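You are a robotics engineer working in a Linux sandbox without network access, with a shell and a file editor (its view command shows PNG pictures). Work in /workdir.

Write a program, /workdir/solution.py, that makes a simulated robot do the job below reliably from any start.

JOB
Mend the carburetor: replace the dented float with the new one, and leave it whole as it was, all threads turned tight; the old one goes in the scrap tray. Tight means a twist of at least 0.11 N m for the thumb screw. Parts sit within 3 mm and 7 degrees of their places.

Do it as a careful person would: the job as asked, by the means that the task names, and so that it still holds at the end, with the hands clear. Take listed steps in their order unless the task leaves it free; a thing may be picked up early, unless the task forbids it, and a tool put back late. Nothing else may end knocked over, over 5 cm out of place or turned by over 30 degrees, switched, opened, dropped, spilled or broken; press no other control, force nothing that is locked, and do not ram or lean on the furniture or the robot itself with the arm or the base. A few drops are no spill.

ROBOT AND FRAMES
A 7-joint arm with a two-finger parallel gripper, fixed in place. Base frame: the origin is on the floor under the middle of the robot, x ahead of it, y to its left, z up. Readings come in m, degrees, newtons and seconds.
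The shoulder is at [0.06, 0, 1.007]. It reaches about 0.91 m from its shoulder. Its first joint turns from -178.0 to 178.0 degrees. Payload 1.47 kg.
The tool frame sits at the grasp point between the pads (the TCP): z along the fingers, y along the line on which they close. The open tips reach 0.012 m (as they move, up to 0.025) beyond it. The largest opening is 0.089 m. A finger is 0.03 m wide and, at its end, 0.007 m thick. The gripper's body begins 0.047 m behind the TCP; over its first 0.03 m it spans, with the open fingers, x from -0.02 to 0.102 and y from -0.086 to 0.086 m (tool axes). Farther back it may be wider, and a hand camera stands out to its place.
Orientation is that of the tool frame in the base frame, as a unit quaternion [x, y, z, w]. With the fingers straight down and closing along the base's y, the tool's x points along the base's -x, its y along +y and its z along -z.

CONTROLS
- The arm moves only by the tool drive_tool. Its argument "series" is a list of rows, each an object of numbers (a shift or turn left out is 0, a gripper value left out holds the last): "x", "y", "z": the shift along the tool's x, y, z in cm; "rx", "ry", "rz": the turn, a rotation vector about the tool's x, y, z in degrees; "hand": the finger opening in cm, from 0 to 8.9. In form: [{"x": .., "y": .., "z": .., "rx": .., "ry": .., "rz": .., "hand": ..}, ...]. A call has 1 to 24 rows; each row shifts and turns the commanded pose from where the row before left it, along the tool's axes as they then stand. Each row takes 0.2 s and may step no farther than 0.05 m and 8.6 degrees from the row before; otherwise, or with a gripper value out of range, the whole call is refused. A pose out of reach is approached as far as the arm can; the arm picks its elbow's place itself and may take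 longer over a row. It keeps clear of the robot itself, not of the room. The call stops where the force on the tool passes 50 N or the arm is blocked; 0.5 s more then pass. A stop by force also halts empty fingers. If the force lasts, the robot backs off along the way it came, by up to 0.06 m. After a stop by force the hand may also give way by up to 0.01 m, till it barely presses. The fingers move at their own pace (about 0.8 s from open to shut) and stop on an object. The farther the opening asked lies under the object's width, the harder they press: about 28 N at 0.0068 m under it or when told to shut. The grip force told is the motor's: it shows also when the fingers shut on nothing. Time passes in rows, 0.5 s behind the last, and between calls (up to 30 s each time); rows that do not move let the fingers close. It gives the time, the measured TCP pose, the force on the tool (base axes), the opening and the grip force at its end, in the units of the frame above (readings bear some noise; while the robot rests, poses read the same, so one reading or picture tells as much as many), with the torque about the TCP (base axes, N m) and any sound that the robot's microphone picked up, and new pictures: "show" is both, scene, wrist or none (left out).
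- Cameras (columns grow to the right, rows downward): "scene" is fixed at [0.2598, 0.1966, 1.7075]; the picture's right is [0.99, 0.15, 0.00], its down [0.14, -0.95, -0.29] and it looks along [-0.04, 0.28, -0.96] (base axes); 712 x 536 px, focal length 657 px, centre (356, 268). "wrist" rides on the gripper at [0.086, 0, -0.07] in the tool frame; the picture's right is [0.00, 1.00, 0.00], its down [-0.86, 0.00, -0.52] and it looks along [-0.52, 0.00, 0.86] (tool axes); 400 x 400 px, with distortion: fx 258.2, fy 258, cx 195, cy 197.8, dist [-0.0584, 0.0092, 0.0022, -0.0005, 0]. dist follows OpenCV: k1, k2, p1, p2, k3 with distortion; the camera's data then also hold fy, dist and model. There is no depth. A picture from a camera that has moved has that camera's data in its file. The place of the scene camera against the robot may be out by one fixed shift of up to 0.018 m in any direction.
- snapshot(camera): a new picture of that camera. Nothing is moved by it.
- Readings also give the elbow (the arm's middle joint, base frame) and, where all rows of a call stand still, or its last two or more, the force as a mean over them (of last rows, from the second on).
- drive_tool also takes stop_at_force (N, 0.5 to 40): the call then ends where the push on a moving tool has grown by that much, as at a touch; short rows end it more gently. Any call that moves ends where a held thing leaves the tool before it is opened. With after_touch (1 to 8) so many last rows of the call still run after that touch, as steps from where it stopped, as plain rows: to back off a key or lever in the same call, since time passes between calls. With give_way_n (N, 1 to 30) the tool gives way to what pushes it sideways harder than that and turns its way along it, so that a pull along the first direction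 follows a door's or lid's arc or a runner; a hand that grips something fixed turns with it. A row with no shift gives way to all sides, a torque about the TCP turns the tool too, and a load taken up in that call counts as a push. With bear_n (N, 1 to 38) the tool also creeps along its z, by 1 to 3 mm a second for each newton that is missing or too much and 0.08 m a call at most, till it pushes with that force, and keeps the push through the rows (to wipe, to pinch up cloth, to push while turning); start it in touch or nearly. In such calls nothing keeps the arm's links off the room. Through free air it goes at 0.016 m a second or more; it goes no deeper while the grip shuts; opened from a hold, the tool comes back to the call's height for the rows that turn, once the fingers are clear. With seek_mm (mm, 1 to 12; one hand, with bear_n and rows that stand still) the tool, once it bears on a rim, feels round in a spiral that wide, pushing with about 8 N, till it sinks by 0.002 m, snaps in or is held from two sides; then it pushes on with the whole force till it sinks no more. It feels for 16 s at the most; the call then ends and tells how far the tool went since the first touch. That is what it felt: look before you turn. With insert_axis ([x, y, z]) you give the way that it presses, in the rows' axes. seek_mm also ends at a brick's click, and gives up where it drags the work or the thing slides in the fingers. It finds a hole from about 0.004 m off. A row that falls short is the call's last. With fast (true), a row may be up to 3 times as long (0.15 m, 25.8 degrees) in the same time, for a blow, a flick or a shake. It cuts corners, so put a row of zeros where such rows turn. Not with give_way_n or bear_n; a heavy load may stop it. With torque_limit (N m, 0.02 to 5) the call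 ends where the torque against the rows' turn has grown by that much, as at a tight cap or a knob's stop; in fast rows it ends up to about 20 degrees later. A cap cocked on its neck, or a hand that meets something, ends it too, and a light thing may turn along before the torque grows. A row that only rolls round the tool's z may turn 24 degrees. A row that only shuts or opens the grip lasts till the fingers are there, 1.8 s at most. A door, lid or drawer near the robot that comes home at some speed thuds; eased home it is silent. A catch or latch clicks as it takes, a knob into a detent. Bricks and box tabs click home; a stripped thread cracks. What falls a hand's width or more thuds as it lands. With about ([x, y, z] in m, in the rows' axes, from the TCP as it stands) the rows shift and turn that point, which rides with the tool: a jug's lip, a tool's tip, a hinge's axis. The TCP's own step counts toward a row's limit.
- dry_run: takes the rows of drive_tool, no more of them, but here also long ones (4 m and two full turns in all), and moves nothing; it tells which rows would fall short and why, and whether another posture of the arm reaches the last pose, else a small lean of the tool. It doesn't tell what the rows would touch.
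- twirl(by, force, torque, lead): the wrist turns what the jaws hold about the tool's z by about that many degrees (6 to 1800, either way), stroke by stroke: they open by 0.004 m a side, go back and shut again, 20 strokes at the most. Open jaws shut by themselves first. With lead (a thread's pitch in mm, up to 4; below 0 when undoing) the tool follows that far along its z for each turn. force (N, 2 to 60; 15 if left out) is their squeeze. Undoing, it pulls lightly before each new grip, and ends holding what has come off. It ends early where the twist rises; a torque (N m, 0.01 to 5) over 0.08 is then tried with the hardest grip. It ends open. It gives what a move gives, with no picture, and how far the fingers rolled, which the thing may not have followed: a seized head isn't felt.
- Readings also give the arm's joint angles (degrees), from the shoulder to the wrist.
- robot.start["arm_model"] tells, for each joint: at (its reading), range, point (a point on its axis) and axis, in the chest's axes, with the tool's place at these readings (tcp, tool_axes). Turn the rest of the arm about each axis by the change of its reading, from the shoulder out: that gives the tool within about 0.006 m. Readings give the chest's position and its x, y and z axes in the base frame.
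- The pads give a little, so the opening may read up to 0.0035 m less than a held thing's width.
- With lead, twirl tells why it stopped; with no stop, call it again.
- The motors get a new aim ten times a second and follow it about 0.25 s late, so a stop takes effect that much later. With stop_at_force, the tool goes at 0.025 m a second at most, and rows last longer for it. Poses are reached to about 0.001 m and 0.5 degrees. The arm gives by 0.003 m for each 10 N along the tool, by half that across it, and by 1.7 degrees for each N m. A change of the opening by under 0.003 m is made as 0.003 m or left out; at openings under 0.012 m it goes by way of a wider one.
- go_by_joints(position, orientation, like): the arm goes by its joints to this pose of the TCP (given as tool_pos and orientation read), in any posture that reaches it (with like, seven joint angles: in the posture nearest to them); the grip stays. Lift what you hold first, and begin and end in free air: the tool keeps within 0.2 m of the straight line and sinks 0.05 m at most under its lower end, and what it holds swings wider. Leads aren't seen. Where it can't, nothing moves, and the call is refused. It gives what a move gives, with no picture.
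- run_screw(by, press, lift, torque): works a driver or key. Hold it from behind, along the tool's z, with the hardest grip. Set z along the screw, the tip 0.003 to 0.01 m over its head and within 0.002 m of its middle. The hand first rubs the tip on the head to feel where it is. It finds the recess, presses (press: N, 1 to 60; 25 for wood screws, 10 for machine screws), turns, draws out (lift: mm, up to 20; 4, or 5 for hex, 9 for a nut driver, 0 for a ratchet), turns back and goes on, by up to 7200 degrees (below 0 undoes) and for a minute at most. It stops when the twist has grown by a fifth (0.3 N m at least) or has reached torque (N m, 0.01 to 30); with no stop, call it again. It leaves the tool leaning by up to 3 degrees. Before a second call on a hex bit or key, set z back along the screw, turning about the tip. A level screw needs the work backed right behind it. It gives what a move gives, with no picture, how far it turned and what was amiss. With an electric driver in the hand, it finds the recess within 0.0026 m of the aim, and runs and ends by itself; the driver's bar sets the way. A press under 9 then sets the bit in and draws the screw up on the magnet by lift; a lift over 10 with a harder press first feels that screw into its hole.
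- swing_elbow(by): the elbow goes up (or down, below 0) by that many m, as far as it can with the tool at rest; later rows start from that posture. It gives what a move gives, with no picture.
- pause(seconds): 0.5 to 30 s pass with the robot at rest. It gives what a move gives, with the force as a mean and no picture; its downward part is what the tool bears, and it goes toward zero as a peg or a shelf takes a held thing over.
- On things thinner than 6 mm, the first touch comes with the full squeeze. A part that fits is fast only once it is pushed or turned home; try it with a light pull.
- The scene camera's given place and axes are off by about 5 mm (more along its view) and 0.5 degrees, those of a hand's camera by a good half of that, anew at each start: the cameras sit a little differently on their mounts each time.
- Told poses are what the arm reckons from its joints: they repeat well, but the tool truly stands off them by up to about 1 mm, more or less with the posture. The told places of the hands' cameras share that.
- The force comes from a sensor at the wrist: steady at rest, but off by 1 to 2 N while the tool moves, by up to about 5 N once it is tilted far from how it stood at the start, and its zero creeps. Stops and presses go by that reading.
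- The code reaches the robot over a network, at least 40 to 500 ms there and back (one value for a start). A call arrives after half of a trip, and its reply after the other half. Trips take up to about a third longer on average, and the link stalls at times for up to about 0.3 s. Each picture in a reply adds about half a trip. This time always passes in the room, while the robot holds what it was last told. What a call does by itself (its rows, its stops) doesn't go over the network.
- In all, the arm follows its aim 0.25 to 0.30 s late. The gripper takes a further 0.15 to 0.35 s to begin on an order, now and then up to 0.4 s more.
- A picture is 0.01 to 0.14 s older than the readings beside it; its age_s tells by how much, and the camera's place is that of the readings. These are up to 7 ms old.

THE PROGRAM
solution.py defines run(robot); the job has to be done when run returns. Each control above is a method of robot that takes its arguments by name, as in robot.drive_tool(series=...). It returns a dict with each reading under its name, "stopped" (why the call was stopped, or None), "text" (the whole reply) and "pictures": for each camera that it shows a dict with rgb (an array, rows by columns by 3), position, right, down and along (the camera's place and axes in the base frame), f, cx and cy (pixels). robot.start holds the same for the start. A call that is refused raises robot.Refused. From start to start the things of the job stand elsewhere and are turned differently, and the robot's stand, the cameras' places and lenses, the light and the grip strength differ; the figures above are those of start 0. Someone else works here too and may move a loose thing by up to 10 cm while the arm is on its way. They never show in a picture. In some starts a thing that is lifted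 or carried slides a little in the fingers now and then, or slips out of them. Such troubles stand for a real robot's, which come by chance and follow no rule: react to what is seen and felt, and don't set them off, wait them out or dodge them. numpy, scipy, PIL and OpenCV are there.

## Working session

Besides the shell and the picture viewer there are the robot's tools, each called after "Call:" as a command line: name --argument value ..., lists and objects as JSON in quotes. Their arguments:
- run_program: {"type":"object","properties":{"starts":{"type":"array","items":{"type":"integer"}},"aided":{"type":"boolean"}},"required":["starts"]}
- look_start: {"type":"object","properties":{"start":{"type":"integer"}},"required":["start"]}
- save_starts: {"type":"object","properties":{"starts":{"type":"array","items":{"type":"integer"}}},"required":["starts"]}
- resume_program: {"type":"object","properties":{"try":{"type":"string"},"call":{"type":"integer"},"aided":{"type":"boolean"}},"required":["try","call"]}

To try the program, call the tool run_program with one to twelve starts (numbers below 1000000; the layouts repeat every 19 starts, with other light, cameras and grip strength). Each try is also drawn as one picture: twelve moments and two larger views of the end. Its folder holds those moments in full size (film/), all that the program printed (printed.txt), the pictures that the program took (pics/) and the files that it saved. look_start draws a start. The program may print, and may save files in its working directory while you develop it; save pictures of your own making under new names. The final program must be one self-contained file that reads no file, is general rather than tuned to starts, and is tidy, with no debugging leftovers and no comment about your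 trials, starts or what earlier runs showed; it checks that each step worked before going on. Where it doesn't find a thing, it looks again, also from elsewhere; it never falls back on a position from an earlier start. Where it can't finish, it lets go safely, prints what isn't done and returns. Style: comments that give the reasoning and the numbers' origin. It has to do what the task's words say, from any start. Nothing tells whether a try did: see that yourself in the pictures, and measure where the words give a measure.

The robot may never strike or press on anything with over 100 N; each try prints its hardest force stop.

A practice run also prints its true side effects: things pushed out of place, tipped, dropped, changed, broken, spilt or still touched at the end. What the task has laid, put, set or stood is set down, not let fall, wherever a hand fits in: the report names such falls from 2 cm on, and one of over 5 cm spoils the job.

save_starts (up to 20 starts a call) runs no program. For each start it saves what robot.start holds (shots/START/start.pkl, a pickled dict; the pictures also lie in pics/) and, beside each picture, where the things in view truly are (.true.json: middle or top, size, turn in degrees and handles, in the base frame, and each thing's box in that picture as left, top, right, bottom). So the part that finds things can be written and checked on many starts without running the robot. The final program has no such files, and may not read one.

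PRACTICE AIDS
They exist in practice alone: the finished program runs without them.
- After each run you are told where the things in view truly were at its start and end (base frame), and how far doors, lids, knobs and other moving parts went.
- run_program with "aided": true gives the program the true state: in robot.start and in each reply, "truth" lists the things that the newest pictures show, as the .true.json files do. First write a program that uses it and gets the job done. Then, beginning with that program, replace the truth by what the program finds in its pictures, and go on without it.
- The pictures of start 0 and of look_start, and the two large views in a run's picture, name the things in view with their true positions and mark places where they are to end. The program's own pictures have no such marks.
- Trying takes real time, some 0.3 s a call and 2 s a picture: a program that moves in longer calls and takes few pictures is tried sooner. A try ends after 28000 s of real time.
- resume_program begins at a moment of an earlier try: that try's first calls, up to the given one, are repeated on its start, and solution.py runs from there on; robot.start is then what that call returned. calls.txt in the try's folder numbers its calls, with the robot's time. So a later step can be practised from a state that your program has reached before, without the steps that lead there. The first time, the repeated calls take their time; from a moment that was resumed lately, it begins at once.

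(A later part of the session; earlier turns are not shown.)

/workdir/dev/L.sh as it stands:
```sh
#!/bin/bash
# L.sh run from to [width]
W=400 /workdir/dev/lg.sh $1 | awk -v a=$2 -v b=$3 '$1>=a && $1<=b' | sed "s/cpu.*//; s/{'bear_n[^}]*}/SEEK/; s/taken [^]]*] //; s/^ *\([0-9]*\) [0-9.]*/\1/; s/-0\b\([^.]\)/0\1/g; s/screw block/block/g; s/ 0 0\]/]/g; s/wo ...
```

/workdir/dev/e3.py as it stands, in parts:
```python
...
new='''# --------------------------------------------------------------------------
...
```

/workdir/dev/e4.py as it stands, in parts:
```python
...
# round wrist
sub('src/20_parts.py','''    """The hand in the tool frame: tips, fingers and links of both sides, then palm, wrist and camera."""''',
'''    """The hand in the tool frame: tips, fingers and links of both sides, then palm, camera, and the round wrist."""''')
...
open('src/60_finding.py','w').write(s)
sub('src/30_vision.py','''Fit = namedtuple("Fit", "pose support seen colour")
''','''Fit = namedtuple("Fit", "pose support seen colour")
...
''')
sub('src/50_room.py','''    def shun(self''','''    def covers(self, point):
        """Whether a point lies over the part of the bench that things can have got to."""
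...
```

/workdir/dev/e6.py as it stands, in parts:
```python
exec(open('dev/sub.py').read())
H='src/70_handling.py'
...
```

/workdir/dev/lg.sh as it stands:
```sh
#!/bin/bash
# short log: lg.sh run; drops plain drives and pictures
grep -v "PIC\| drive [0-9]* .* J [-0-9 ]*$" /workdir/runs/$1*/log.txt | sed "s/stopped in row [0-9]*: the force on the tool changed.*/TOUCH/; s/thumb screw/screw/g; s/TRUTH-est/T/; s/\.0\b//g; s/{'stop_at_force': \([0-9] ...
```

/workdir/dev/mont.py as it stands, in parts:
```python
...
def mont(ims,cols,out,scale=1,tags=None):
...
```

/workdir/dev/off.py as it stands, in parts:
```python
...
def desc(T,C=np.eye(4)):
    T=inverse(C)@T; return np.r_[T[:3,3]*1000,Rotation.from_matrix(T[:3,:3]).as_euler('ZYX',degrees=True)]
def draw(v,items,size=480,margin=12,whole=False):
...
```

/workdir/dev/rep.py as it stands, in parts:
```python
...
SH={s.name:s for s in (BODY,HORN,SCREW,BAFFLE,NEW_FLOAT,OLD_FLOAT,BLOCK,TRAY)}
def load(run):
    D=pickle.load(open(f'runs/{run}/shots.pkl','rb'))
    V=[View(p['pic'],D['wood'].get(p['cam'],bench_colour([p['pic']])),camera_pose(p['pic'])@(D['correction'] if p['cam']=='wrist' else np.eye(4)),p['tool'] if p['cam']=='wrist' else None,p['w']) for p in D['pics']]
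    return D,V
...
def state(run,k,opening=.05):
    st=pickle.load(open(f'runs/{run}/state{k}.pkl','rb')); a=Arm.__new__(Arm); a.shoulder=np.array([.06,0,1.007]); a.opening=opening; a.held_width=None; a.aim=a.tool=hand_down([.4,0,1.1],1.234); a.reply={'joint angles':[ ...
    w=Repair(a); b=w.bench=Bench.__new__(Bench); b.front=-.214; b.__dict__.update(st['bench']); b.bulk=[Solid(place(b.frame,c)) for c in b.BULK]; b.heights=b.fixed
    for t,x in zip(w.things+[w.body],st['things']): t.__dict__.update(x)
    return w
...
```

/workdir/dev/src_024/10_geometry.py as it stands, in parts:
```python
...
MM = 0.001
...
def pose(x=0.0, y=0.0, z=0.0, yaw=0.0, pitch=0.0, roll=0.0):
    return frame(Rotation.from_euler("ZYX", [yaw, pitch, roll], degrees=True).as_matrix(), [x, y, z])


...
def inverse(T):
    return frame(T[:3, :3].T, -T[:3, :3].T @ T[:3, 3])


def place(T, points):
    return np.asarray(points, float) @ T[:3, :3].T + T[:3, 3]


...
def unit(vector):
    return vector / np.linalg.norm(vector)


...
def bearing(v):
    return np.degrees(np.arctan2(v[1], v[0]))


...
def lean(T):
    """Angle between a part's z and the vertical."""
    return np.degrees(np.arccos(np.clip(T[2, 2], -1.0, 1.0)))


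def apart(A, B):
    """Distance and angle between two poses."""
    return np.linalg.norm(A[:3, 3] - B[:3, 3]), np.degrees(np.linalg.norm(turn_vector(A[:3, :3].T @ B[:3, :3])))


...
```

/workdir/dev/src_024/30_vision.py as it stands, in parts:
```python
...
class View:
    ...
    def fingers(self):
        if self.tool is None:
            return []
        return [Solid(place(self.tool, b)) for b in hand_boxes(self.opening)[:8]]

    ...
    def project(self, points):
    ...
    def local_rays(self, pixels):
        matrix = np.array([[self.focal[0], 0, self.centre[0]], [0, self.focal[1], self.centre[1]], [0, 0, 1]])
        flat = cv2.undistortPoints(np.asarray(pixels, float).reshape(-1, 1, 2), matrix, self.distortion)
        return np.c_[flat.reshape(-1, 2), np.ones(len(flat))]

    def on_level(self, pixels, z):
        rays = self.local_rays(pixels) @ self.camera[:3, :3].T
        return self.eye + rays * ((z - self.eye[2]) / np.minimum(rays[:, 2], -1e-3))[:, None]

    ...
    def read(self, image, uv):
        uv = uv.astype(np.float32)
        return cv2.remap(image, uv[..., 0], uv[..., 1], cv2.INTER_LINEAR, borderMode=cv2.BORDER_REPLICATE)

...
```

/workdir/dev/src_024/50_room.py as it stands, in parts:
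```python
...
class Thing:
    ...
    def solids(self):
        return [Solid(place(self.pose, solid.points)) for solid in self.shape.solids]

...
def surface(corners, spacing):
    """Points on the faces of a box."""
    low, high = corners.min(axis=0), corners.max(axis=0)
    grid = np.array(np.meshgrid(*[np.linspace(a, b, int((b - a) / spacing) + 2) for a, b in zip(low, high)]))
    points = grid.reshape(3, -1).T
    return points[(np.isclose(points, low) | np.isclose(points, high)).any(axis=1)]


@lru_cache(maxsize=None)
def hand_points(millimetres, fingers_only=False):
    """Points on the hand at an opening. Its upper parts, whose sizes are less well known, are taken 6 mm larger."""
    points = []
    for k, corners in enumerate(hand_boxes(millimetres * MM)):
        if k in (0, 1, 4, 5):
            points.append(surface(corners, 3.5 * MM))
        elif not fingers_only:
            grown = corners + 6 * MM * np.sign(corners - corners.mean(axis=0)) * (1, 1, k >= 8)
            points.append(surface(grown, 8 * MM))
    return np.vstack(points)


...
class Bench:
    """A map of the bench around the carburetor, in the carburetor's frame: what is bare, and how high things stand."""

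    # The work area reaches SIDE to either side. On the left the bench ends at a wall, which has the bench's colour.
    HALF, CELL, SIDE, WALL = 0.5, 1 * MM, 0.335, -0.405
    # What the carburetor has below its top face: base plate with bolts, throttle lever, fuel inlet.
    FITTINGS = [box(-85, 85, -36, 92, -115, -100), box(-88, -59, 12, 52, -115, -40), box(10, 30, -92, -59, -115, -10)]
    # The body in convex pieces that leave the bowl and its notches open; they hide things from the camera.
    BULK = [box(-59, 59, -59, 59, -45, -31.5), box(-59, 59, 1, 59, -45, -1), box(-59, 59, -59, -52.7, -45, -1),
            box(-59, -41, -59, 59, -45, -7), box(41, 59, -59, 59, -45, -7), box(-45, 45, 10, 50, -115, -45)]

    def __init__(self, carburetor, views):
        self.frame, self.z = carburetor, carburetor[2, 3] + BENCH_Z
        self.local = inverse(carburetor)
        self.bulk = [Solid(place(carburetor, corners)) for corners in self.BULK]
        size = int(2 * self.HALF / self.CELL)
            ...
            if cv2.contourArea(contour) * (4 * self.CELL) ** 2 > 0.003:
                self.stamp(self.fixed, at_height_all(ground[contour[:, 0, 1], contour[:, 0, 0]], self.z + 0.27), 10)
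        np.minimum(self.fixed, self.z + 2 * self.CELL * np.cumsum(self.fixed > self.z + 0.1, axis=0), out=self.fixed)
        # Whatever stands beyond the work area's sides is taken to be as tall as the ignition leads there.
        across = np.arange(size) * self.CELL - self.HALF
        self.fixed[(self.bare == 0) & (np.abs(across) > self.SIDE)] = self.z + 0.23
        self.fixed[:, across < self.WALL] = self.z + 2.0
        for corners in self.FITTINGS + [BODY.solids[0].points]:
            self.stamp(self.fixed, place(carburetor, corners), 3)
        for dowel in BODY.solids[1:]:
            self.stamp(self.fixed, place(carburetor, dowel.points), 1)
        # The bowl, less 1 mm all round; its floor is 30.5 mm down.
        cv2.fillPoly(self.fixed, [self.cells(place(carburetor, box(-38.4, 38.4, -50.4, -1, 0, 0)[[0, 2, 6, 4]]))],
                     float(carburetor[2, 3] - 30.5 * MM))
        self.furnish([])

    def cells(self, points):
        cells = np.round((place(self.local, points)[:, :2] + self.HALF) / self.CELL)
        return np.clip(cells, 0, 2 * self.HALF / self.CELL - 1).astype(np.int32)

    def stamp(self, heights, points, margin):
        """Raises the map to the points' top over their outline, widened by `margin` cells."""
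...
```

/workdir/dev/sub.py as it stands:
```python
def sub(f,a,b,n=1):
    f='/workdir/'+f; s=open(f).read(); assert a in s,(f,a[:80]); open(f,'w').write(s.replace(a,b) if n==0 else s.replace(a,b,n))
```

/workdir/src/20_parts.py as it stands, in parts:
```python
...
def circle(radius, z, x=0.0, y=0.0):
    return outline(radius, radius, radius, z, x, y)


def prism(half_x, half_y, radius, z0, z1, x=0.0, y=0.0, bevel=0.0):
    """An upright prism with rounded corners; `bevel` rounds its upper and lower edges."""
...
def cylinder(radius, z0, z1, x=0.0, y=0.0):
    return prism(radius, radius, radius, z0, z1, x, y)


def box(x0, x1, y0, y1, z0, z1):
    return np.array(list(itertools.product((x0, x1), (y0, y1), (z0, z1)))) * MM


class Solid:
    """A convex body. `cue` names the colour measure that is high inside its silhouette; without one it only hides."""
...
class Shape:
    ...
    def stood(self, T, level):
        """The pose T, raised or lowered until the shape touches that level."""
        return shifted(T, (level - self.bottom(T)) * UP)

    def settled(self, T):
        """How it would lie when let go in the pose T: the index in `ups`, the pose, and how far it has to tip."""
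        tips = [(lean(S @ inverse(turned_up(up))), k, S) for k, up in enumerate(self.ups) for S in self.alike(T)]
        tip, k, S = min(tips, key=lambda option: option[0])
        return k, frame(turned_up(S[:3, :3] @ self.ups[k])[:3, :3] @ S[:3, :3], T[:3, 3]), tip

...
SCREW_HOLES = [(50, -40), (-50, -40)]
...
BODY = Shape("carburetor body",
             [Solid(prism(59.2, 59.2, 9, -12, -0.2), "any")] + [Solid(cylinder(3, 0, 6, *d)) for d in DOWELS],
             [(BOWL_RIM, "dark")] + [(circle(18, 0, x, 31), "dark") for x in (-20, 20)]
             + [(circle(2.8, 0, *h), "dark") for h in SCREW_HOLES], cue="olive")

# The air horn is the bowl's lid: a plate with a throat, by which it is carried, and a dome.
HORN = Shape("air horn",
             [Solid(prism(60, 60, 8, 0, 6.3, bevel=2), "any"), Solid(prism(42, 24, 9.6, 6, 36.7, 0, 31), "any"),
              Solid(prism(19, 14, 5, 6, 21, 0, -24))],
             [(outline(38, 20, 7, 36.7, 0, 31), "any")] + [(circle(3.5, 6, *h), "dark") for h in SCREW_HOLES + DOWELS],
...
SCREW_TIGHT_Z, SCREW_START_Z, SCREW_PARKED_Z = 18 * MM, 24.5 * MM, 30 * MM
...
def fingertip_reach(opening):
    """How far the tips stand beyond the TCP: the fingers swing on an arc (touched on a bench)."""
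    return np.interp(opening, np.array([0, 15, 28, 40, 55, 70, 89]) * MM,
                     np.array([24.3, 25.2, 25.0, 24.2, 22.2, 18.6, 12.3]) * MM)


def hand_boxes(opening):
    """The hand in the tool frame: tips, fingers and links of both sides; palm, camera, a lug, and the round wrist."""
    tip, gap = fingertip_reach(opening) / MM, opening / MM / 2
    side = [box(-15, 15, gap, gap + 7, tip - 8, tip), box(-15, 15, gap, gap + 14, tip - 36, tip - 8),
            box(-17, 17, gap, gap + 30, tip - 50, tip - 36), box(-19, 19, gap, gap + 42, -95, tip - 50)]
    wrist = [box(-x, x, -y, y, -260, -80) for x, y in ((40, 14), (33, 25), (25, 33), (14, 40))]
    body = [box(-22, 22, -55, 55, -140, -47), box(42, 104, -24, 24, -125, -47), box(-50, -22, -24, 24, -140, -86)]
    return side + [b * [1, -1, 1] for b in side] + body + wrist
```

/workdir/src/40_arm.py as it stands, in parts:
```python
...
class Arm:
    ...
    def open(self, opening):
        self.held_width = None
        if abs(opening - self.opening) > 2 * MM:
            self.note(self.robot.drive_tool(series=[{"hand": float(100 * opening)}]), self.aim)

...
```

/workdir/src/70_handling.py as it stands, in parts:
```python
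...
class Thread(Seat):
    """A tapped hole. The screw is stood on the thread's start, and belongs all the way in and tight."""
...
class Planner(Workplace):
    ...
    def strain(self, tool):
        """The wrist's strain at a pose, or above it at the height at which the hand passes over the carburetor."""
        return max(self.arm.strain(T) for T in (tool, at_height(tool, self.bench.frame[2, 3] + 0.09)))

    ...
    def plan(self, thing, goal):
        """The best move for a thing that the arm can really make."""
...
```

Call:
resume_program --try "026_start68" --call 113 --aided true

```text
start 68: the program ran to its end; ended at 589 s after 22 calls; force stops 0; side effects: none; picture: runs/030_start68/film.png
truly, at the start (base frame, m): new float middle [0.052, 0.579, 0.73], turned 100.0 degrees; air horn middle [0.238, 0.563, 0.854], turned -45.0 degrees; thumb screw middle [0.174, 0.57, 0.843], turned -45.0 degrees; thumb screw middle [0.245, 0.499, 0.843], turned -45.0 degrees; scrap top [0.109, 0.679, 0.724], turned -33.0 degrees; lead boot middle [0.433, 0.229, 0.729], turned -46.0 degrees; coil lead middle [0.542, 0.295, 0.816]; lead boot middle [0.581, 0.242, 0.865], turned -45.0 degrees; lead boot middle [0.456, 0.158, 0.729], turned 45.0 degrees; lead boot middle [0.503, 0.204, 0.729], turned 45.0 degrees; screw block middle [0.424, 0.509, 0.729], turned -45.0 degrees; lead boot middle [0.472, 0.095, 0.729], turned 45.0 degrees
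truly, at the end (base frame, m): new float middle [0.052, 0.579, 0.73], turned 100.0 degrees; air horn middle [0.238, 0.563, 0.854], turned -45.0 degrees; thumb screw middle [0.414, 0.523, 0.74], turned -150.0 degrees; thumb screw middle [0.443, 0.493, 0.74], turned -139.0 degrees; scrap top [0.109, 0.679, 0.724], turned -33.0 degrees; scrap tray middle [0.109, 0.679, 0.734], turned -33.0 degrees; screw block middle [0.428, 0.508, 0.729], turned -46.0 degrees; leaflet middle [0.415, 0.817, 0.853], turned -40.0 degrees; coil lead middle [0.542, 0.295, 0.816]
130 the arm cannot get there
180 the arm fell short
0 the arm cannot get there
-30 the arm cannot get there
210 the arm cannot get there
```

```bash
cd /workdir && cat > dev/t27.py <<'E'
import sys,time,warnings; warnings.simplefilter('ignore'); args=sys.argv[1:]; sys.argv=['x']
exec(open('dev/rep.py').read())
D,V=load(args[0]); C=D['C']; idx=eval(args[1]); B=eval(args[2]) if len(args)>2 else []
ims=[]
for i in idx:
    v=V[i]; uv=v.project(place(C,box(-90,90,-90,95,-115,10))); c=(uv.min(0)+uv.max(0))/2; h=(uv.max(0)-uv.min(0)).max()/2*.9; size=640; k=size/(2*h)
    M=np.array([[k,0,size/2-k*c[0]],[0,k,size/2-k*c[1]]]); im=cv2.warpAffine(v.rgb,M,(size,size),flags=cv2.INTER_CUBIC); im=(255*(im/255.)**.6).astype(np.uint8)
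    for b in B:
        P=np.c_[v.project(place(C,b)),np.ones(8)]@M.T
        for a in range(8):
            for m in (1,2,4):
                if not a&m: cv2.line(im,tuple(P[a].astype(int).tolist()),tuple(P[a|m].astype(int).tolist()),(0,255,255),1,cv2.LINE_AA)
    ims.append(im)
mont(ims,min(len(ims),3) if len(ims)!=4 else 2,'v/m.png',1,[str(i) for i in idx])
E
python3 dev/t27.py 030_start68 "[0,1,2]" "Bench.FITTINGS+[box(-59,59,-59,59,-45,0)]"
```

```text
(no output)
```

View /workdir/v/m.png

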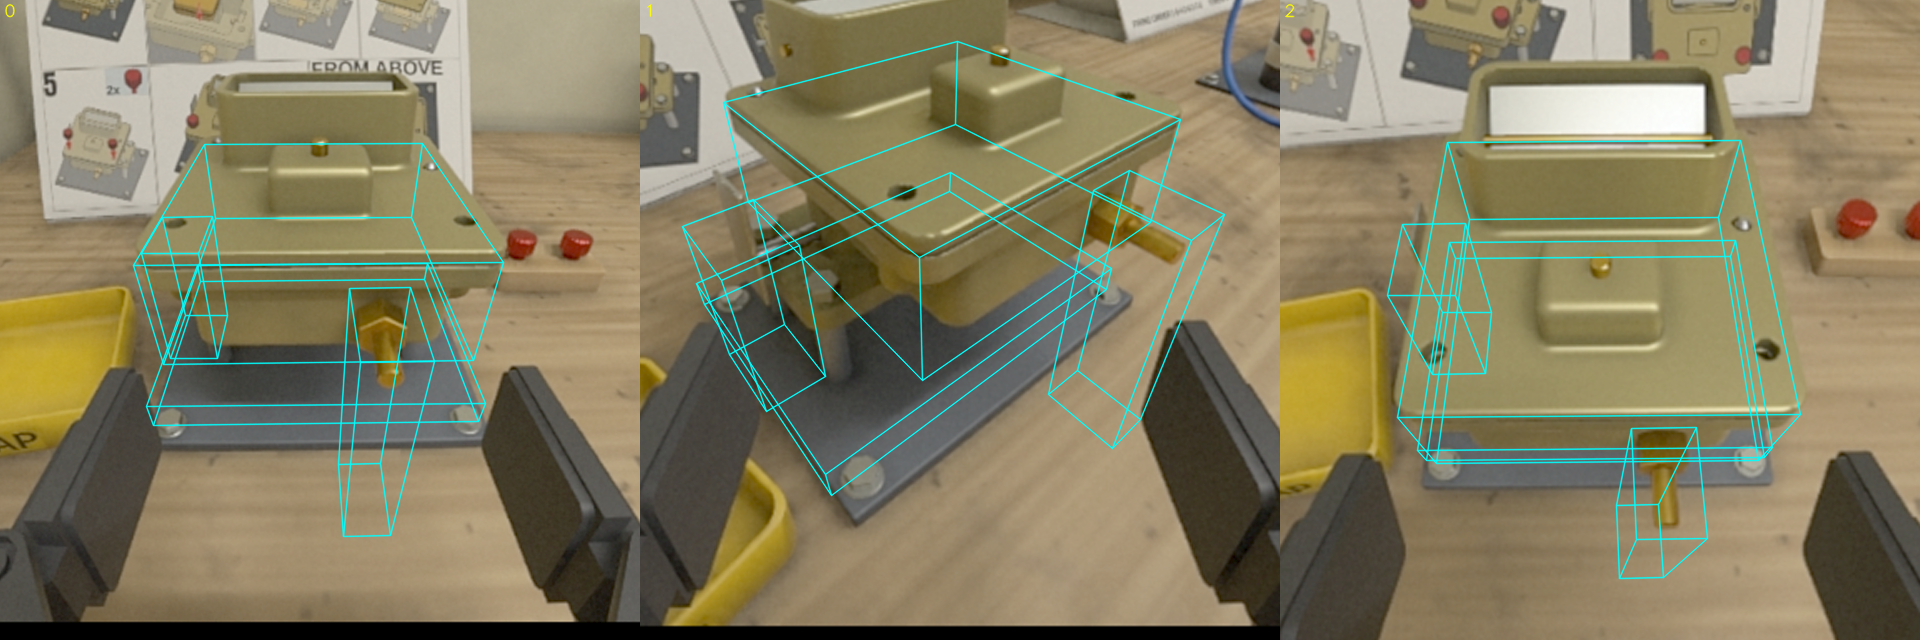

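```bash
cd /workdir && cat > dev/t28.py <<'E'
import sys,time,warnings; warnings.simplefilter('ignore'); args=sys.argv[1:]; sys.argv=['x']
exec(open('dev/rep.py').read())
D,V=load('030_start68'); C=D['C']
def px(i,x,y):
    v=V[i]; uv=v.project(place(C,box(-90,90,-90,95,-115,10))); c=(uv.min(0)+uv.max(0))/2; h=(uv.max(0)-uv.min(0)).max()/2*.9; k=640/(2*h)
    return (np.array([x-640*i,y])-320)/k+c
def lev(i,x,y,z): return (place(inverse(C),V[i].on_level([px(i,x,y)],C[2,3]+z*MM))[0]*1000).round(1)
def tri(*obs):
    A=np.zeros((3,3)); b=np.zeros(3)
    for i,x,y in obs:
        d=unit(V[i].local_rays([px(i,x,y)])[0]@V[i].camera[:3,:3].T); P=np.eye(3)-np.outer(d,d); A+=P; b+=P@V[i].eye
    return (place(inverse(C),np.linalg.solve(A,b))*1000).round(1)
print('corner bottom',lev(1,857,526,-115),lev(2,1423,489,-115),lev(2,1773,484,-115),lev(1,1132,301,-115),'top',tri((1,856,519),(2,1423,483)))
print('bolt',tri((0,171,420),(1,860,472),(2,1443,462)),tri((0,466,416),(2,1750,459)),lev(1,733,296,-105))
print('pillar foot',lev(1,840,376,-109),lev(0,229,358,-109))
print('inlet tip',tri((0,391,376),(1,1178,252),(2,1666,522)),'nut',tri((0,382,322),(1,1120,215),(2,1661,452)))
print('vent',tri((0,320,146),(1,1000,50),(2,1601,264)))
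print('lever top',tri((1,718,172),(2,1392,266)))
print('bowl bottom corner',tri((0,206,342),(1,955,324)))
# top-down rectified picture of the plate level, from the survey views
D2,V2=load('026_start68'); C2=D2['C']; s=np.arange(-130,130,.5)*MM; x,y=np.meshgrid(s,-s); G=place(C2,np.dstack([x,y,np.full_like(x,-.109)]))
ims=[]
for v in [V2[i] for i in (3,5,7,9)]:
    im=v.read(v.rgb,v.project(G)); im=(255*(im/255.)**.6).astype(np.uint8)
    for g in range(-100,101,20):
        for h in range(-100,101,20): cv2.circle(im,(260+2*g,260-2*h),1,(0,255,255),-1)
    ims.append(im)
mont(ims,4,'v/m.png',1,['']*4)
E
python3 dev/t28.py
```

```text
corner bottom [ -83.7  -51.1 -115. ] [ -84.7  -50.6 -115. ] [  87.3  -49.7 -115. ] [  88.3  -50.  -115. ] top [ -83.5  -49.6 -111.1]
bolt [ -73.7  -39.5 -106.3] [  74.7  -40.1 -104.6] [ -73.2   77.1 -105. ]
pillar foot [ -56.     3.6 -109. ] [ -50.6    6.1 -109. ]
inlet tip [ 20.7 -85.3 -23.3] nut [ 20.6 -63.8 -20.8]
vent [  0.8 -24.1  26.5]
lever top [-76.9   5.   -3.1]
bowl bottom corner [-42.4 -54.  -38.1]
```

View /workdir/v/m.png

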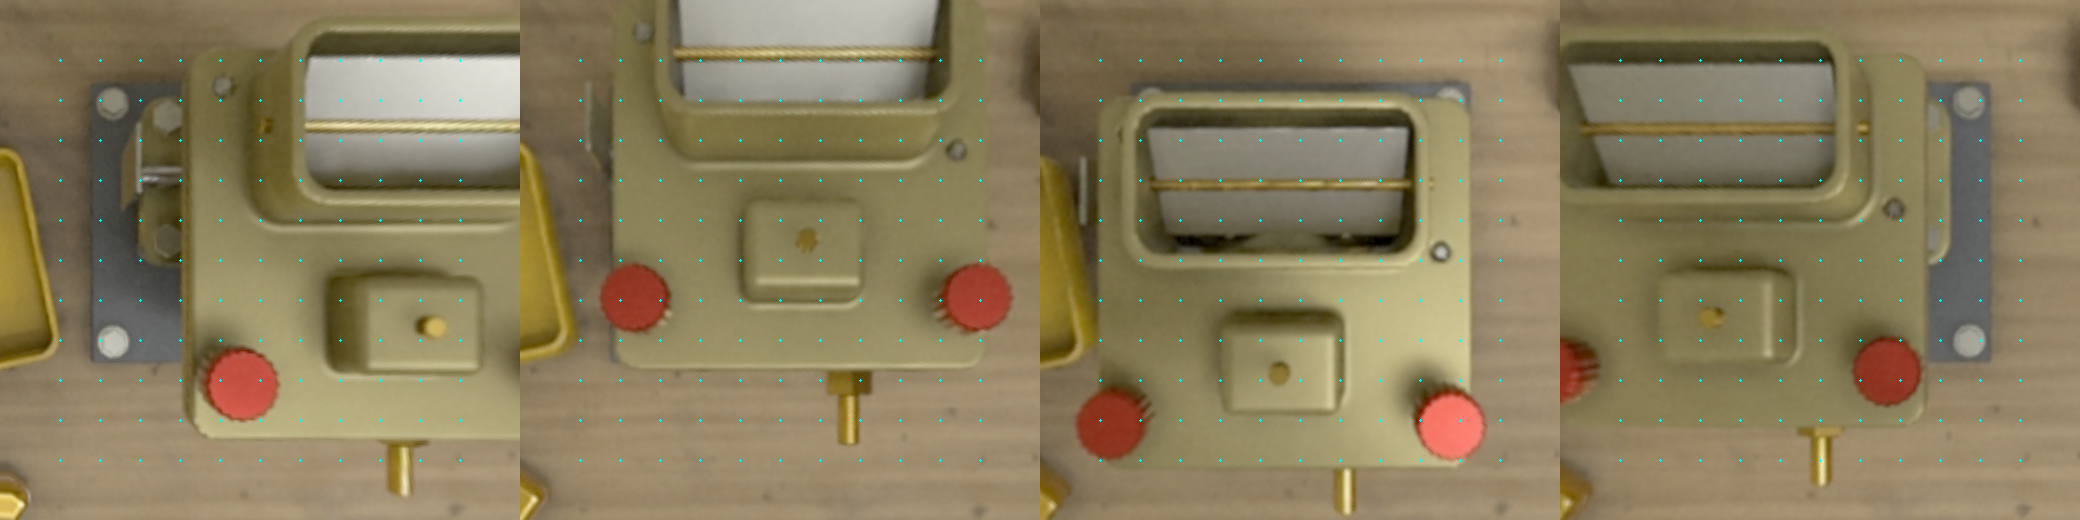

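```bash
cd /workdir && python3 dev/t27.py 030_start68 "[1]" "[box(-85,85,-50,88,-115,-107),box(-77,-71,10,50,-75,-35),box(-63,63,-6,68,-80,-68),box(16,25,-87,-59,-26,-17)]"; cp v/m.png v/a.png;  python3 dev/t27.py 026_start68 "[3,4,5,9]" "[box(-85,85,-50,88,-115,-107),box(-77,-71,10,50,-75,-35),box(-63,63,-6,68,-80,-68),box(16,25,-87,-59,-26,-17)]"; python3 -c "
from PIL import Image
a=Image.open('v/a.png');b=Image.open('v/m.png');c=Image.new('RGB',(1920,1280));c.paste(b,(0,0));c.paste(a,(1280,0));c.resize((1440,960)).save('v/m.png')"
```

```text
(no output)
```

View /workdir/v/m.png

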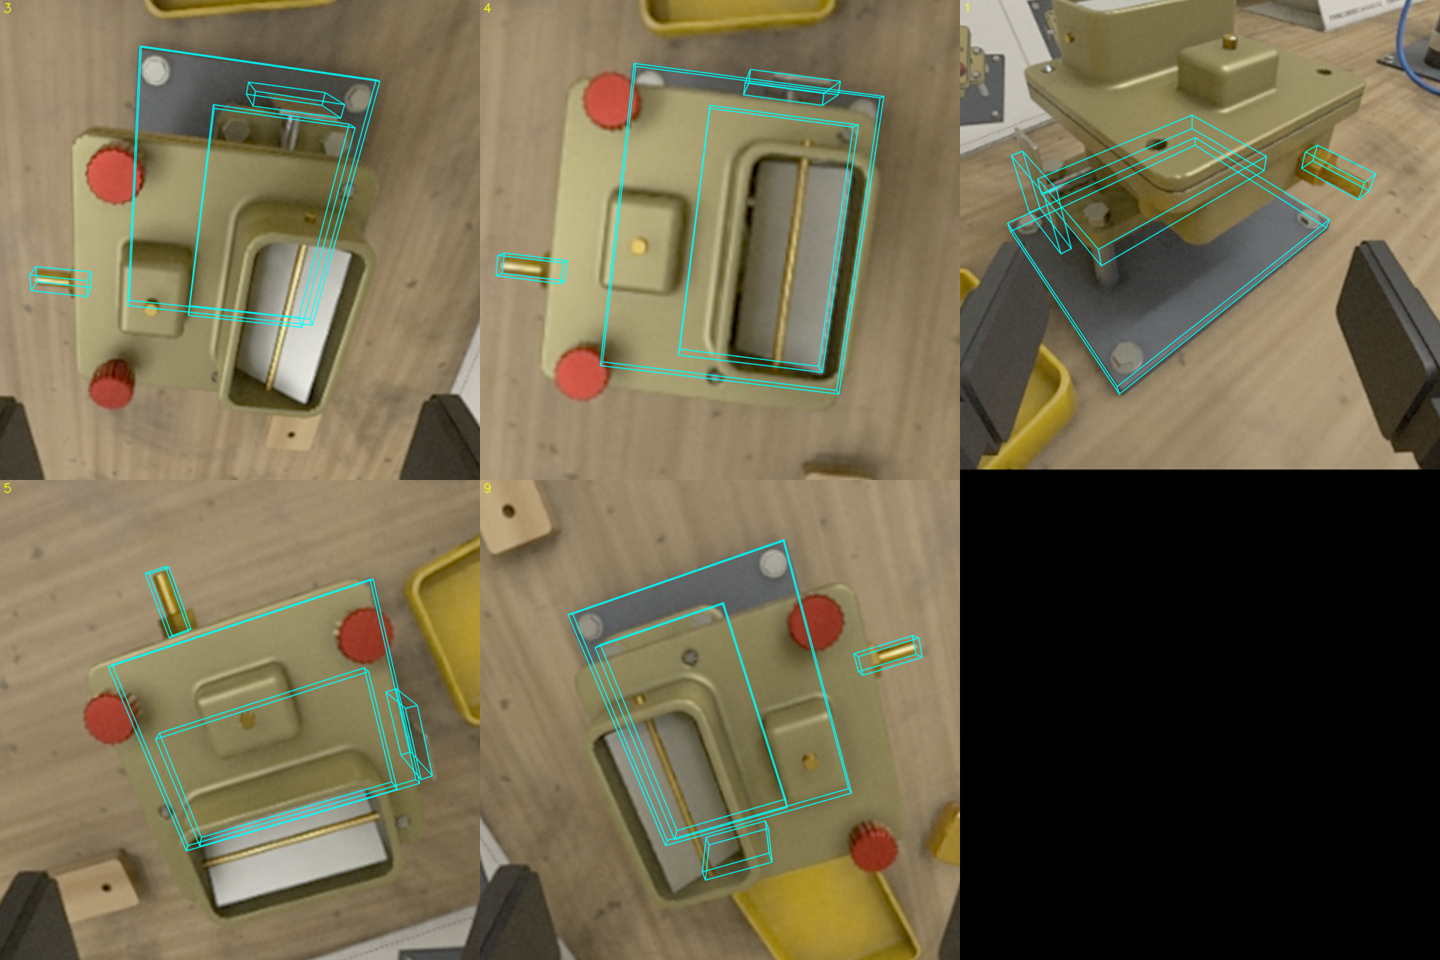

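```bash
cd /workdir && cat > /tmp/e5.py <<'E'
exec(open('dev/sub.py').read())
s=open('src/20_parts.py').read(); i=s.index('def hand_boxes')
open('src/20_parts.py','w').write(s[:i]+'''def hand_boxes(opening):
    """The hand in the tool frame, from pictures and by touch: its fingers, their links, and what lies behind them."""
    tip, gap = fingertip_reach(opening) / MM, opening / MM / 2
    finger = [box(-15, 15, gap, gap + 7, tip - 8, tip), box(-15, 15, gap, gap + 14, tip - 36, tip - 8)]
    links = [box(-17, 17, gap, gap + 30, tip - 50, tip - 36), box(-19, 19, gap, gap + 42, -95, tip - 50)]
    # Palm, knuckles, camera, a lug opposite the camera, and the round wrist.
    body = [box(-22, 22, -55, 55, -140, -47), box(-8, 8, -57 - 0.66 * gap, 57 + 0.66 * gap, -95, tip - 62),
            box(42, 104, -24, 24, -125, -47), box(-54, -22, -26, 26, -140, -83)]
    body += [box(-x, x, -y, y, -260, -80) for x, y in ((43, 15), (36, 27), (27, 36), (15, 43))]
    return [b * (1, s, 1) for b in finger for s in (1, -1)], [b * (1, s, 1) for b in links for s in (1, -1)], body
''')
sub('src/20_parts.py','''              Solid(prism(19, 14, 5, 6, 21, 0, -24))],''','''              Solid(prism(19, 14, 5, 6, 21, 0, -24)), Solid(cylinder(3, 21, 27, 0, -24))],''')
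sub('src/20_parts.py','''a plate with a throat, by which it is carried, and a dome.''','''a plate with a throat, by which it is carried, and a dome with a vent.''')
sub('src/30_vision.py','''        return [Solid(place(self.tool, b)) for b in hand_boxes(self.opening)[:8]]''','''        fingers, links, _ = hand_boxes(self.opening)
        return [Solid(place(self.tool, corners)) for corners in fingers + links]''')
s=open('src/50_room.py').read(); i=s.index('    """Points on the hand at an opening'); j=s.index('@lru_cache(maxsize=None)\ndef part_points')
open('src/50_room.py','w').write(s[:i]+'''    """Points on the hand at an opening. Its body, whose sizes are less well known, is taken 3 mm larger."""
    fingers, links, body = hand_boxes(millimetres * MM)
    upper = links + [corners + 3 * MM * np.sign(corners - corners.mean(axis=0)) for corners in body]
    return np.vstack([surface(corners, 3.5 * MM) for corners in fingers]
                     + [surface(corners, 8 * MM) for corners in upper if not fingers_only])


'''+s[j:])
sub('src/50_room.py','''    # What the carburetor has below its top face: base plate with bolts, throttle lever, fuel inlet.
    FITTINGS = [box(-85, 85, -36, 92, -115, -100), box(-88, -59, 12, 52, -115, -40), box(10, 30, -92, -59, -115, -10)]
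''','''    # What the carburetor has below its top face: base plate, flange, throttle lever, fuel inlet with nut, four bolts.
    FITTINGS = [box(-85, 85, -50, 88, -115, -107), box(-62, 62, -6, 68, -80, -64), box(-76, -59, 10, 52, -75, -24),
                box(17, 24, -87, -59, -26, -18), box(11, 30, -67, -59, -31, -12),
                *(cylinder(7.5, -107, -103, x, y) for x in (-74, 74) for y in (-40, 78))]
''')
sub('src/50_room.py','''            self.stamp(self.fixed, place(carburetor, corners), 3)''','''            self.stamp(self.fixed, place(carburetor, corners), 2)''')
E
python3 /tmp/e5.py
cat >> dev/rep.py <<'E'
def remap(w):
    """restamps the carburetor of an old state with the present FITTINGS"""
    b=w.bench; C=b.frame; a=np.arange(1000)*MM-.5; m=(np.abs(a)[None,:]<.095)&(np.abs(a)[:,None]<.1); b.fixed=b.fixed.copy(); b.fixed[m]=b.z
    for c in b.FITTINGS+[BODY.solids[0].points]: b.stamp(b.fixed,place(C,c),2)
    for d in BODY.solids[1:]: b.stamp(b.fixed,place(C,d.points),1)
    cv2.fillPoly(b.fixed,[b.cells(place(C,box(-38.4,38.4,-50.4,-1,0,0)[[0,2,6,4]]))],float(C[2,3]-30.5*MM)); return w
def dropstate(run,trial):
    w=remap(state(run,2)); T=pickle.load(open(f'runs/{run}/drop{trial}.pkl','rb'))
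    for t,x in zip(w.things+[w.body],T): t.__dict__.update(x)
    return w
def simulate(w,t,goal,n=8):
    seq=[]
    for _ in range(n):
        try: m=w.plan(t,goal)
        except Trouble: return seq+['FAIL']
        a,b=m.start.pose@m.grip.tool,m.end.pose@m.grip.tool
        seq.append(type(m.goal).__name__[:3]+('*' if m.thing is not t else '')+'%d/%d s%d/%d'%(180-lean(a),180-lean(b),w.strain(a),w.strain(b)))
        if m.goal is goal: return seq
        P=m.end.pose; m.thing.pose=P if isinstance(m.goal,Seat) else m.thing.shape.stood(m.thing.shape.settled(P)[1],w.bench.z)
    return seq+['FAIL']
E
cat > dev/t29.py <<'E'
import sys,time,warnings; warnings.simplefilter('ignore'); args=sys.argv[1:]; sys.argv=['x']
exec(open('dev/rep.py').read())
from multiprocessing import Pool
import re
def trial(a):
    run,k,xy,res=a; w=dropstate(run,k); C=w.bench.frame; t0=time.process_time()
    t=min(w.screws,key=lambda s:np.linalg.norm(desc(s.pose,C)[:2]-xy)); d=desc(t.pose,C).round().astype(int).tolist()
    o=w.screws[t is w.screws[0]]
    if apart(o.pose,w.block.pose)[0]>.045: o.pose=w.block.pose@pose(.022,0,SCREW_PARKED_Z)
    return run[-2:],k,res,d[:3],round(lean(t.pose)),round(bearing((inverse(C)@t.pose)[:3,2])),simulate(w,t,Thread(w.body,SCREW_HOLES[0])),round(time.process_time()-t0)
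if __name__=='__main__':
    J=[]
    for f in sorted(glob.glob('runs/027_start*/log.txt')):
        for m in re.finditer(r'EXP (\d) .*-> \[(\S+) (\S+) .*\] (ok|FAIL)',open(f).read()): J.append((f.split('/')[1],int(m[1]),np.array([float(m[2]),float(m[3])]),m[4]))
    with Pool() as p:
        for r in p.map(trial,J,1):
            if args or 'FAIL' in r[6] or r[2]!='ok': print(*r)
E
OMP_NUM_THREADS=1 timeout 560 python3 -u dev/t29.py all
```

```text
38 0 ok [-174, -108, -103] 69 2 ['Sea24/45 s8/0', 'Thr0/0 s0/0'] 2
38 1 FAIL [69, 17, -95] 90 -155 ['FAIL'] 23
38 2 ok [114, 74, -109] 180 -75 ['Lay0/59 s0/13', 'Sea60/29 s0/0', 'Thr0/0 s0/0'] 4
38 3 FAIL [68, 17, -96] 90 -155 ['FAIL'] 20
39 1 FAIL [37, -23, 17] 68 -66 ['FAIL'] 74
40 0 FAIL [35, -27, 15] 90 -89 ['FAIL'] 60
40 1 ok [141, -2, -105] 90 0 ['Lay0/0 s0/12', 'Sea59/30 s0/0', 'Thr0/0 s0/0'] 6
40 2 ok [204, 91, -91] 180 -115 ['Lay30/45 s0/11', 'Sea60/29 s0/0', 'Thr0/0 s0/0'] 11
40 3 FAIL [49, -4, 13] 0 65 ['Thr0/0 s0/0'] 0
41 0 ok [127, -16, -105] 90 43 ['Lay0/0 s0/23', 'Sea59/30 s0/0', 'Thr0/0 s0/0'] 6
41 1 ok [142, 81, -71] 0 87 ['Thr0/0 s0/0'] 0
41 2 FAIL [115, 50, -105] 90 -17 ['Lay15/0 s0/21', 'Sea59/30 s0/0', 'Thr0/0 s0/0'] 3
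41 3 FAIL [115, 50, -105] 90 -17 ['Lay15/0 s0/21', 'Sea59/29 s0/0', 'Thr0/0 s0/0'] 3
42 0 ok [195, 95, -85] 0 95 ['Thr0/0 s0/0'] 0
42 2 FAIL [350, 5, -105] 90 86 ['Lay15/0 s0/25', 'Sea60/29 s0/0', 'Thr0/0 s0/0'] 8
43 0 FAIL [150, 53, -109] 180 -85 ['Lay*0/0 s0/33', 'Lay0/59 s0/14', 'Sea59/30 s0/0', 'Thr0/0 s0/0'] 12
43 1 ok [129, -28, -105] 90 174 ['Lay0/0 s14/24', 'Sea60/30 s0/0', 'Thr0/0 s0/0'] 5
43 2 ok [-308, -37, -105] 90 43 ['Lay0/0 s0/24', 'Sea60/29 s0/0', 'Thr0/0 s0/0'] 6
43 3 ok [316, -78, -105] 90 -141 ['Lay14/0 s0/21', 'Sea60/29 s0/0', 'Thr0/0 s0/0'] 6
43 4 FAIL [363, -13, -105] 90 119 ['FAIL'] 8
44 0 ok [150, 52, -109] 180 -77 ['Lay14/45 s40/0', 'Sea59/30 s15/0', 'Thr0/0 s0/0'] 6
44 1 ok [177, 63, -109] 180 -77 ['Lay0/0 s0/19', 'Lay59/14 s0/0', 'Sea60/29 s15/0', 'Thr0/0 s0/0'] 14
44 2 FAIL [109, 31, -109] 180 -78 ['Lay60/14 s0/0', 'Sea60/30 s15/0', 'Thr0/0 s0/0'] 5
44 3 ok [190, -43, -104] 69 -16 ['Sea24/44 s0/0', 'Thr0/0 s0/0'] 1
44 4 ok [192, 101, -88] 90 -176 ['Lay0/0 s0/0', 'Sea60/29 s15/0', 'Thr0/0 s0/0'] 9
44 5 ok [224, 98, -109] 180 -78 ['Lay0/0 s0/15', 'Lay59/14 s0/0', 'Sea60/30 s15/0', 'Thr0/0 s0/0'] 15
45 0 ok [129, 35, -89] 0 85 ['Thr0/0 s0/0'] 0
45 1 FAIL [-6, -87, -109] 180 -93 ['FAIL'] 6
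45 2 FAIL [126, 37, -105] 90 54 ['Lay14/0 s0/2', 'Sea60/30 s13/0', 'Thr0/0 s0/0'] 7
46 1 FAIL [108, 54, -105] 90 -175 ['Lay15/0 s0/0', 'Sea60/30 s8/0', 'Thr0/0 s0/0'] 5
47 0 ok [108, 21, -105] 90 -22 ['Sea60/29 s0/0', 'Thr0/0 s0/0'] 1
47 1 ok [106, 65, -105] 90 141 ['Lay15/0 s0/0', 'Sea60/29 s13/0', 'Thr0/0 s0/0'] 9
47 2 ok [112, -69, -105] 90 77 ['Lay14/0 s0/30', 'Sea59/29 s0/0', 'Thr0/0 s0/0'] 9
47 3 ok [259, 259, -105] 90 179 ['Lay14/0 s0/2', 'Sea60/29 s13/0', 'Thr0/0 s0/0'] 5
47 5 FAIL [19, -91, -105] 90 -123 ['FAIL'] 8
48 0 ok [118, 66, -109] 180 -92 ['Lay14/45 s0/0', 'Sea60/30 s15/0', 'Thr0/0 s0/0'] 6
48 1 ok [33, 176, -105] 90 -150 ['Lay15/0 s21/3', 'Sea59/29 s0/0', 'Thr0/0 s0/0'] 5
48 2 ok [222, 57, -109] 180 -94 ['Lay15/45 s0/0', 'Sea60/29 s15/0', 'Thr0/0 s0/0'] 6
48 3 ok [161, 42, -109] 180 -91 ['Lay15/45 s0/0', 'Sea60/30 s15/0', 'Thr0/0 s0/0'] 6
48 4 ok [110, -128, -105] 90 166 ['Lay0/0 s33/0', 'Sea60/30 s15/0', 'Thr0/0 s0/0'] 8
48 5 ok [171, 51, -103] 68 -171 ['Sea24/45 s0/0', 'Thr0/0 s0/0'] 1
49 1 FAIL [125, 53, -105] 71 -109 ['Lay10/15 s0/28', 'Sea60/30 s15/0', 'Thr0/0 s0/0'] 6
```

```bash
cd /workdir && for s in "42 238 420" "44 399 470" "39 123 172" "46 124 176" "40 400 441" "39 188 283"; do set -- $s; echo == $s; dev/L.sh 027_start$1 $2 $3 150 | grep "plan\|!!\|recognise\|lower\|dry" | uniq -f1 | head -9; done
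```

```text
== 42 238 420
256 = recognise screw [350.4 5.3 -105.2 | 88.1 -90 178.2] 0.96 
257 = plan screw Seat grip [19 -5.1 -10 | -105 0 90] cost 46.3+28+54 tool [344.7 -4.3 -86.2 | 176.3 15 -180] to [-63 -142.1 -85.5 | -135.5 0 -180] ope
280 = lower Layover True gap -0.8 target [-70 -135 -105.2 | 44.5 -75 -90] 
283 dry (row 4: the arm would meet the robot's body; short by 0.006 m and 31 degrees; another posture of the arm reaches the last
296 = recognise screw [-69.2 -134.2 -105.2 | 44.8 -75 -90] 0.97 
297 = plan screw Seat grip [-17.1 0 0 | 180 -90 0] cost 0+43+43 tool [-69.2 -134.2 -88.1 | 134.8 0 -180] to [-70 -135 -88.1 | 134.5 0 -180] open 0.032
313 = lower Layover True gap -0.1 target [-70 -135 -105.2 | -92 90 133.4] 
316 dry (row 1: joint 4 at its end (1 is at the shoulder); short by 0.009 m and 11 degrees; another posture of the arm reaches the l
325 = recognise screw [-66 -130.8 -105.2 | -92.6 90 133.3] 0.92 
== 44 399 470
422 = recognise screw [109.2 31.5 -109 | 24.3 0 180] 1.00 
431 = recognise block [171.5 95.1 -115 | 179] 1.00 
432 = plan screw Seat grip [15.2 0 -21 | 180 60 0] cost 52.5+63+17 tool [121.5 22.6 -88 | 144.3 -60 -180] to [-170.5 -9.3 -83.9 | 74 15 180] open 0.03
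454 dry (row 1: joint 6, 7 at its end (1 is at the shoulder); short by 0.023 m and 11 degrees; another posture of the arm reaches th
454 !! put Layover OutOfReach the arm cannot get there
454 !! put Layover Cramped there is no room to put the screw down
457 dry (row 1: the arm would meet the robot's body; short by 0.07 m and 46 degrees; another posture of the arm reaches the last pos
457 !! put Anywhere OutOfReach the arm cannot get there
460 dry (row 1: the arm would meet the robot's body; short by 0.064 m and 46 degrees; another posture of the arm reaches the last po
== 39 123 172
141 dry (row 1: joint 2, 4 at its end (1 is at the shoulder); short by 0.086 m and 5 degrees; no clear posture reaches the last pose
150 = recognise screw None 0.00 
172 !! locate screw Lost the screw was not found
== 46 124 176
157 = recognise screw None 0.00 
158 dry (row 1: the arm is stretched; short by 0.033 m and 3 degrees; no clear posture reaches the last pose from here; it does with
166 dry (row 2: the arm is stretched; short by 0.013 m and 1 degrees; no clear posture reaches the last pose from here; it does with
173 dry (row 1: the arm is stretched; short by 0.118 m and 11 degrees; no clear posture reaches the last pose from here)
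176 !! locate screw Lost the screw was not found
== 40 400 441
411 = recognise screw [48.9 -4.5 13 | 53.9] 0.77 
411 !! plan screw Seat OutOfReach there is no way to take the screw
420 = recognise screw [49.3 -4.4 12.8 | 43 -11.3 -3] 0.73 
420 !! plan screw Seat OutOfReach there is no way to take the screw
429 = recognise screw [49.5 -4.6 13.2 | 28.4 -11.3 -3] 0.74 
429 !! plan screw Seat OutOfReach there is no way to take the screw
441 = recognise screw [49.6 -4.4 13.5 | 31.6 -11.3 -3] 0.69 
441 !! plan screw Seat OutOfReach there is no way to take the screw
== 39 188 283
199 = recognise screw [36.9 -23.5 16.7 | 165.6 -57 -46.7] 0.60 
199 !! plan screw Seat OutOfReach there is no way to take the screw
208 = recognise screw [36.6 -22.4 11.9 | 72.4] 0.57 
209 = plan screw Seat grip [-4 0 22.1 | 180 0 180] cost 27.5+10+0 tool [40.5 -21.5 34 | 12.4 0 180] to [194 97.7 -62.9 | 60.2 0 180] open 0.025 -> Sea
215 !! pick screw Trouble the hand met something beside the screw
225 = recognise screw [36.5 -30 11.8 | 165.8] 0.55 
226 = plan screw Seat grip [0 0 22.1 | 180 0 180] cost 17.5+4+0 tool [36.5 -30 33.9 | -14.2 0 180] to [192 94.2 -62.9 | 60.2 0 180] open 0.032 -> Seat
232 !! pick screw Trouble the hand met something beside the screw
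245 = recognise screw [36.7 -32 11 | 117.9] 0.59 
```

```bash
cd /workdir && cat > dev/t30.py <<'E'
import sys,time,warnings; warnings.simplefilter('ignore'); args=sys.argv[1:]; sys.argv=['x']
exec(open('dev/rep.py').read())
ims=[];lab=[]
for run,ns in eval(args[0]):
    D,V=load(run)
    for n in ns:
        i=min(range(len(V)),key=lambda k:abs(D['pics'][k]['n']-n)); ims.append(draw(V[i],[(SH[a],T) for a,T in D['pics'][i]['fits']],whole=True,size=400)); lab.append(f"{run[-2:]} {D['pics'][i]['n']}")
mont(ims,4,'v/m.png',1,lab)
E
python3 dev/t30.py "[('027_start46',[128,131]),('027_start49',[132,135]),('027_start40',[404,129]),('027_start39',[150,192])]"
```

```text
(no output)
```

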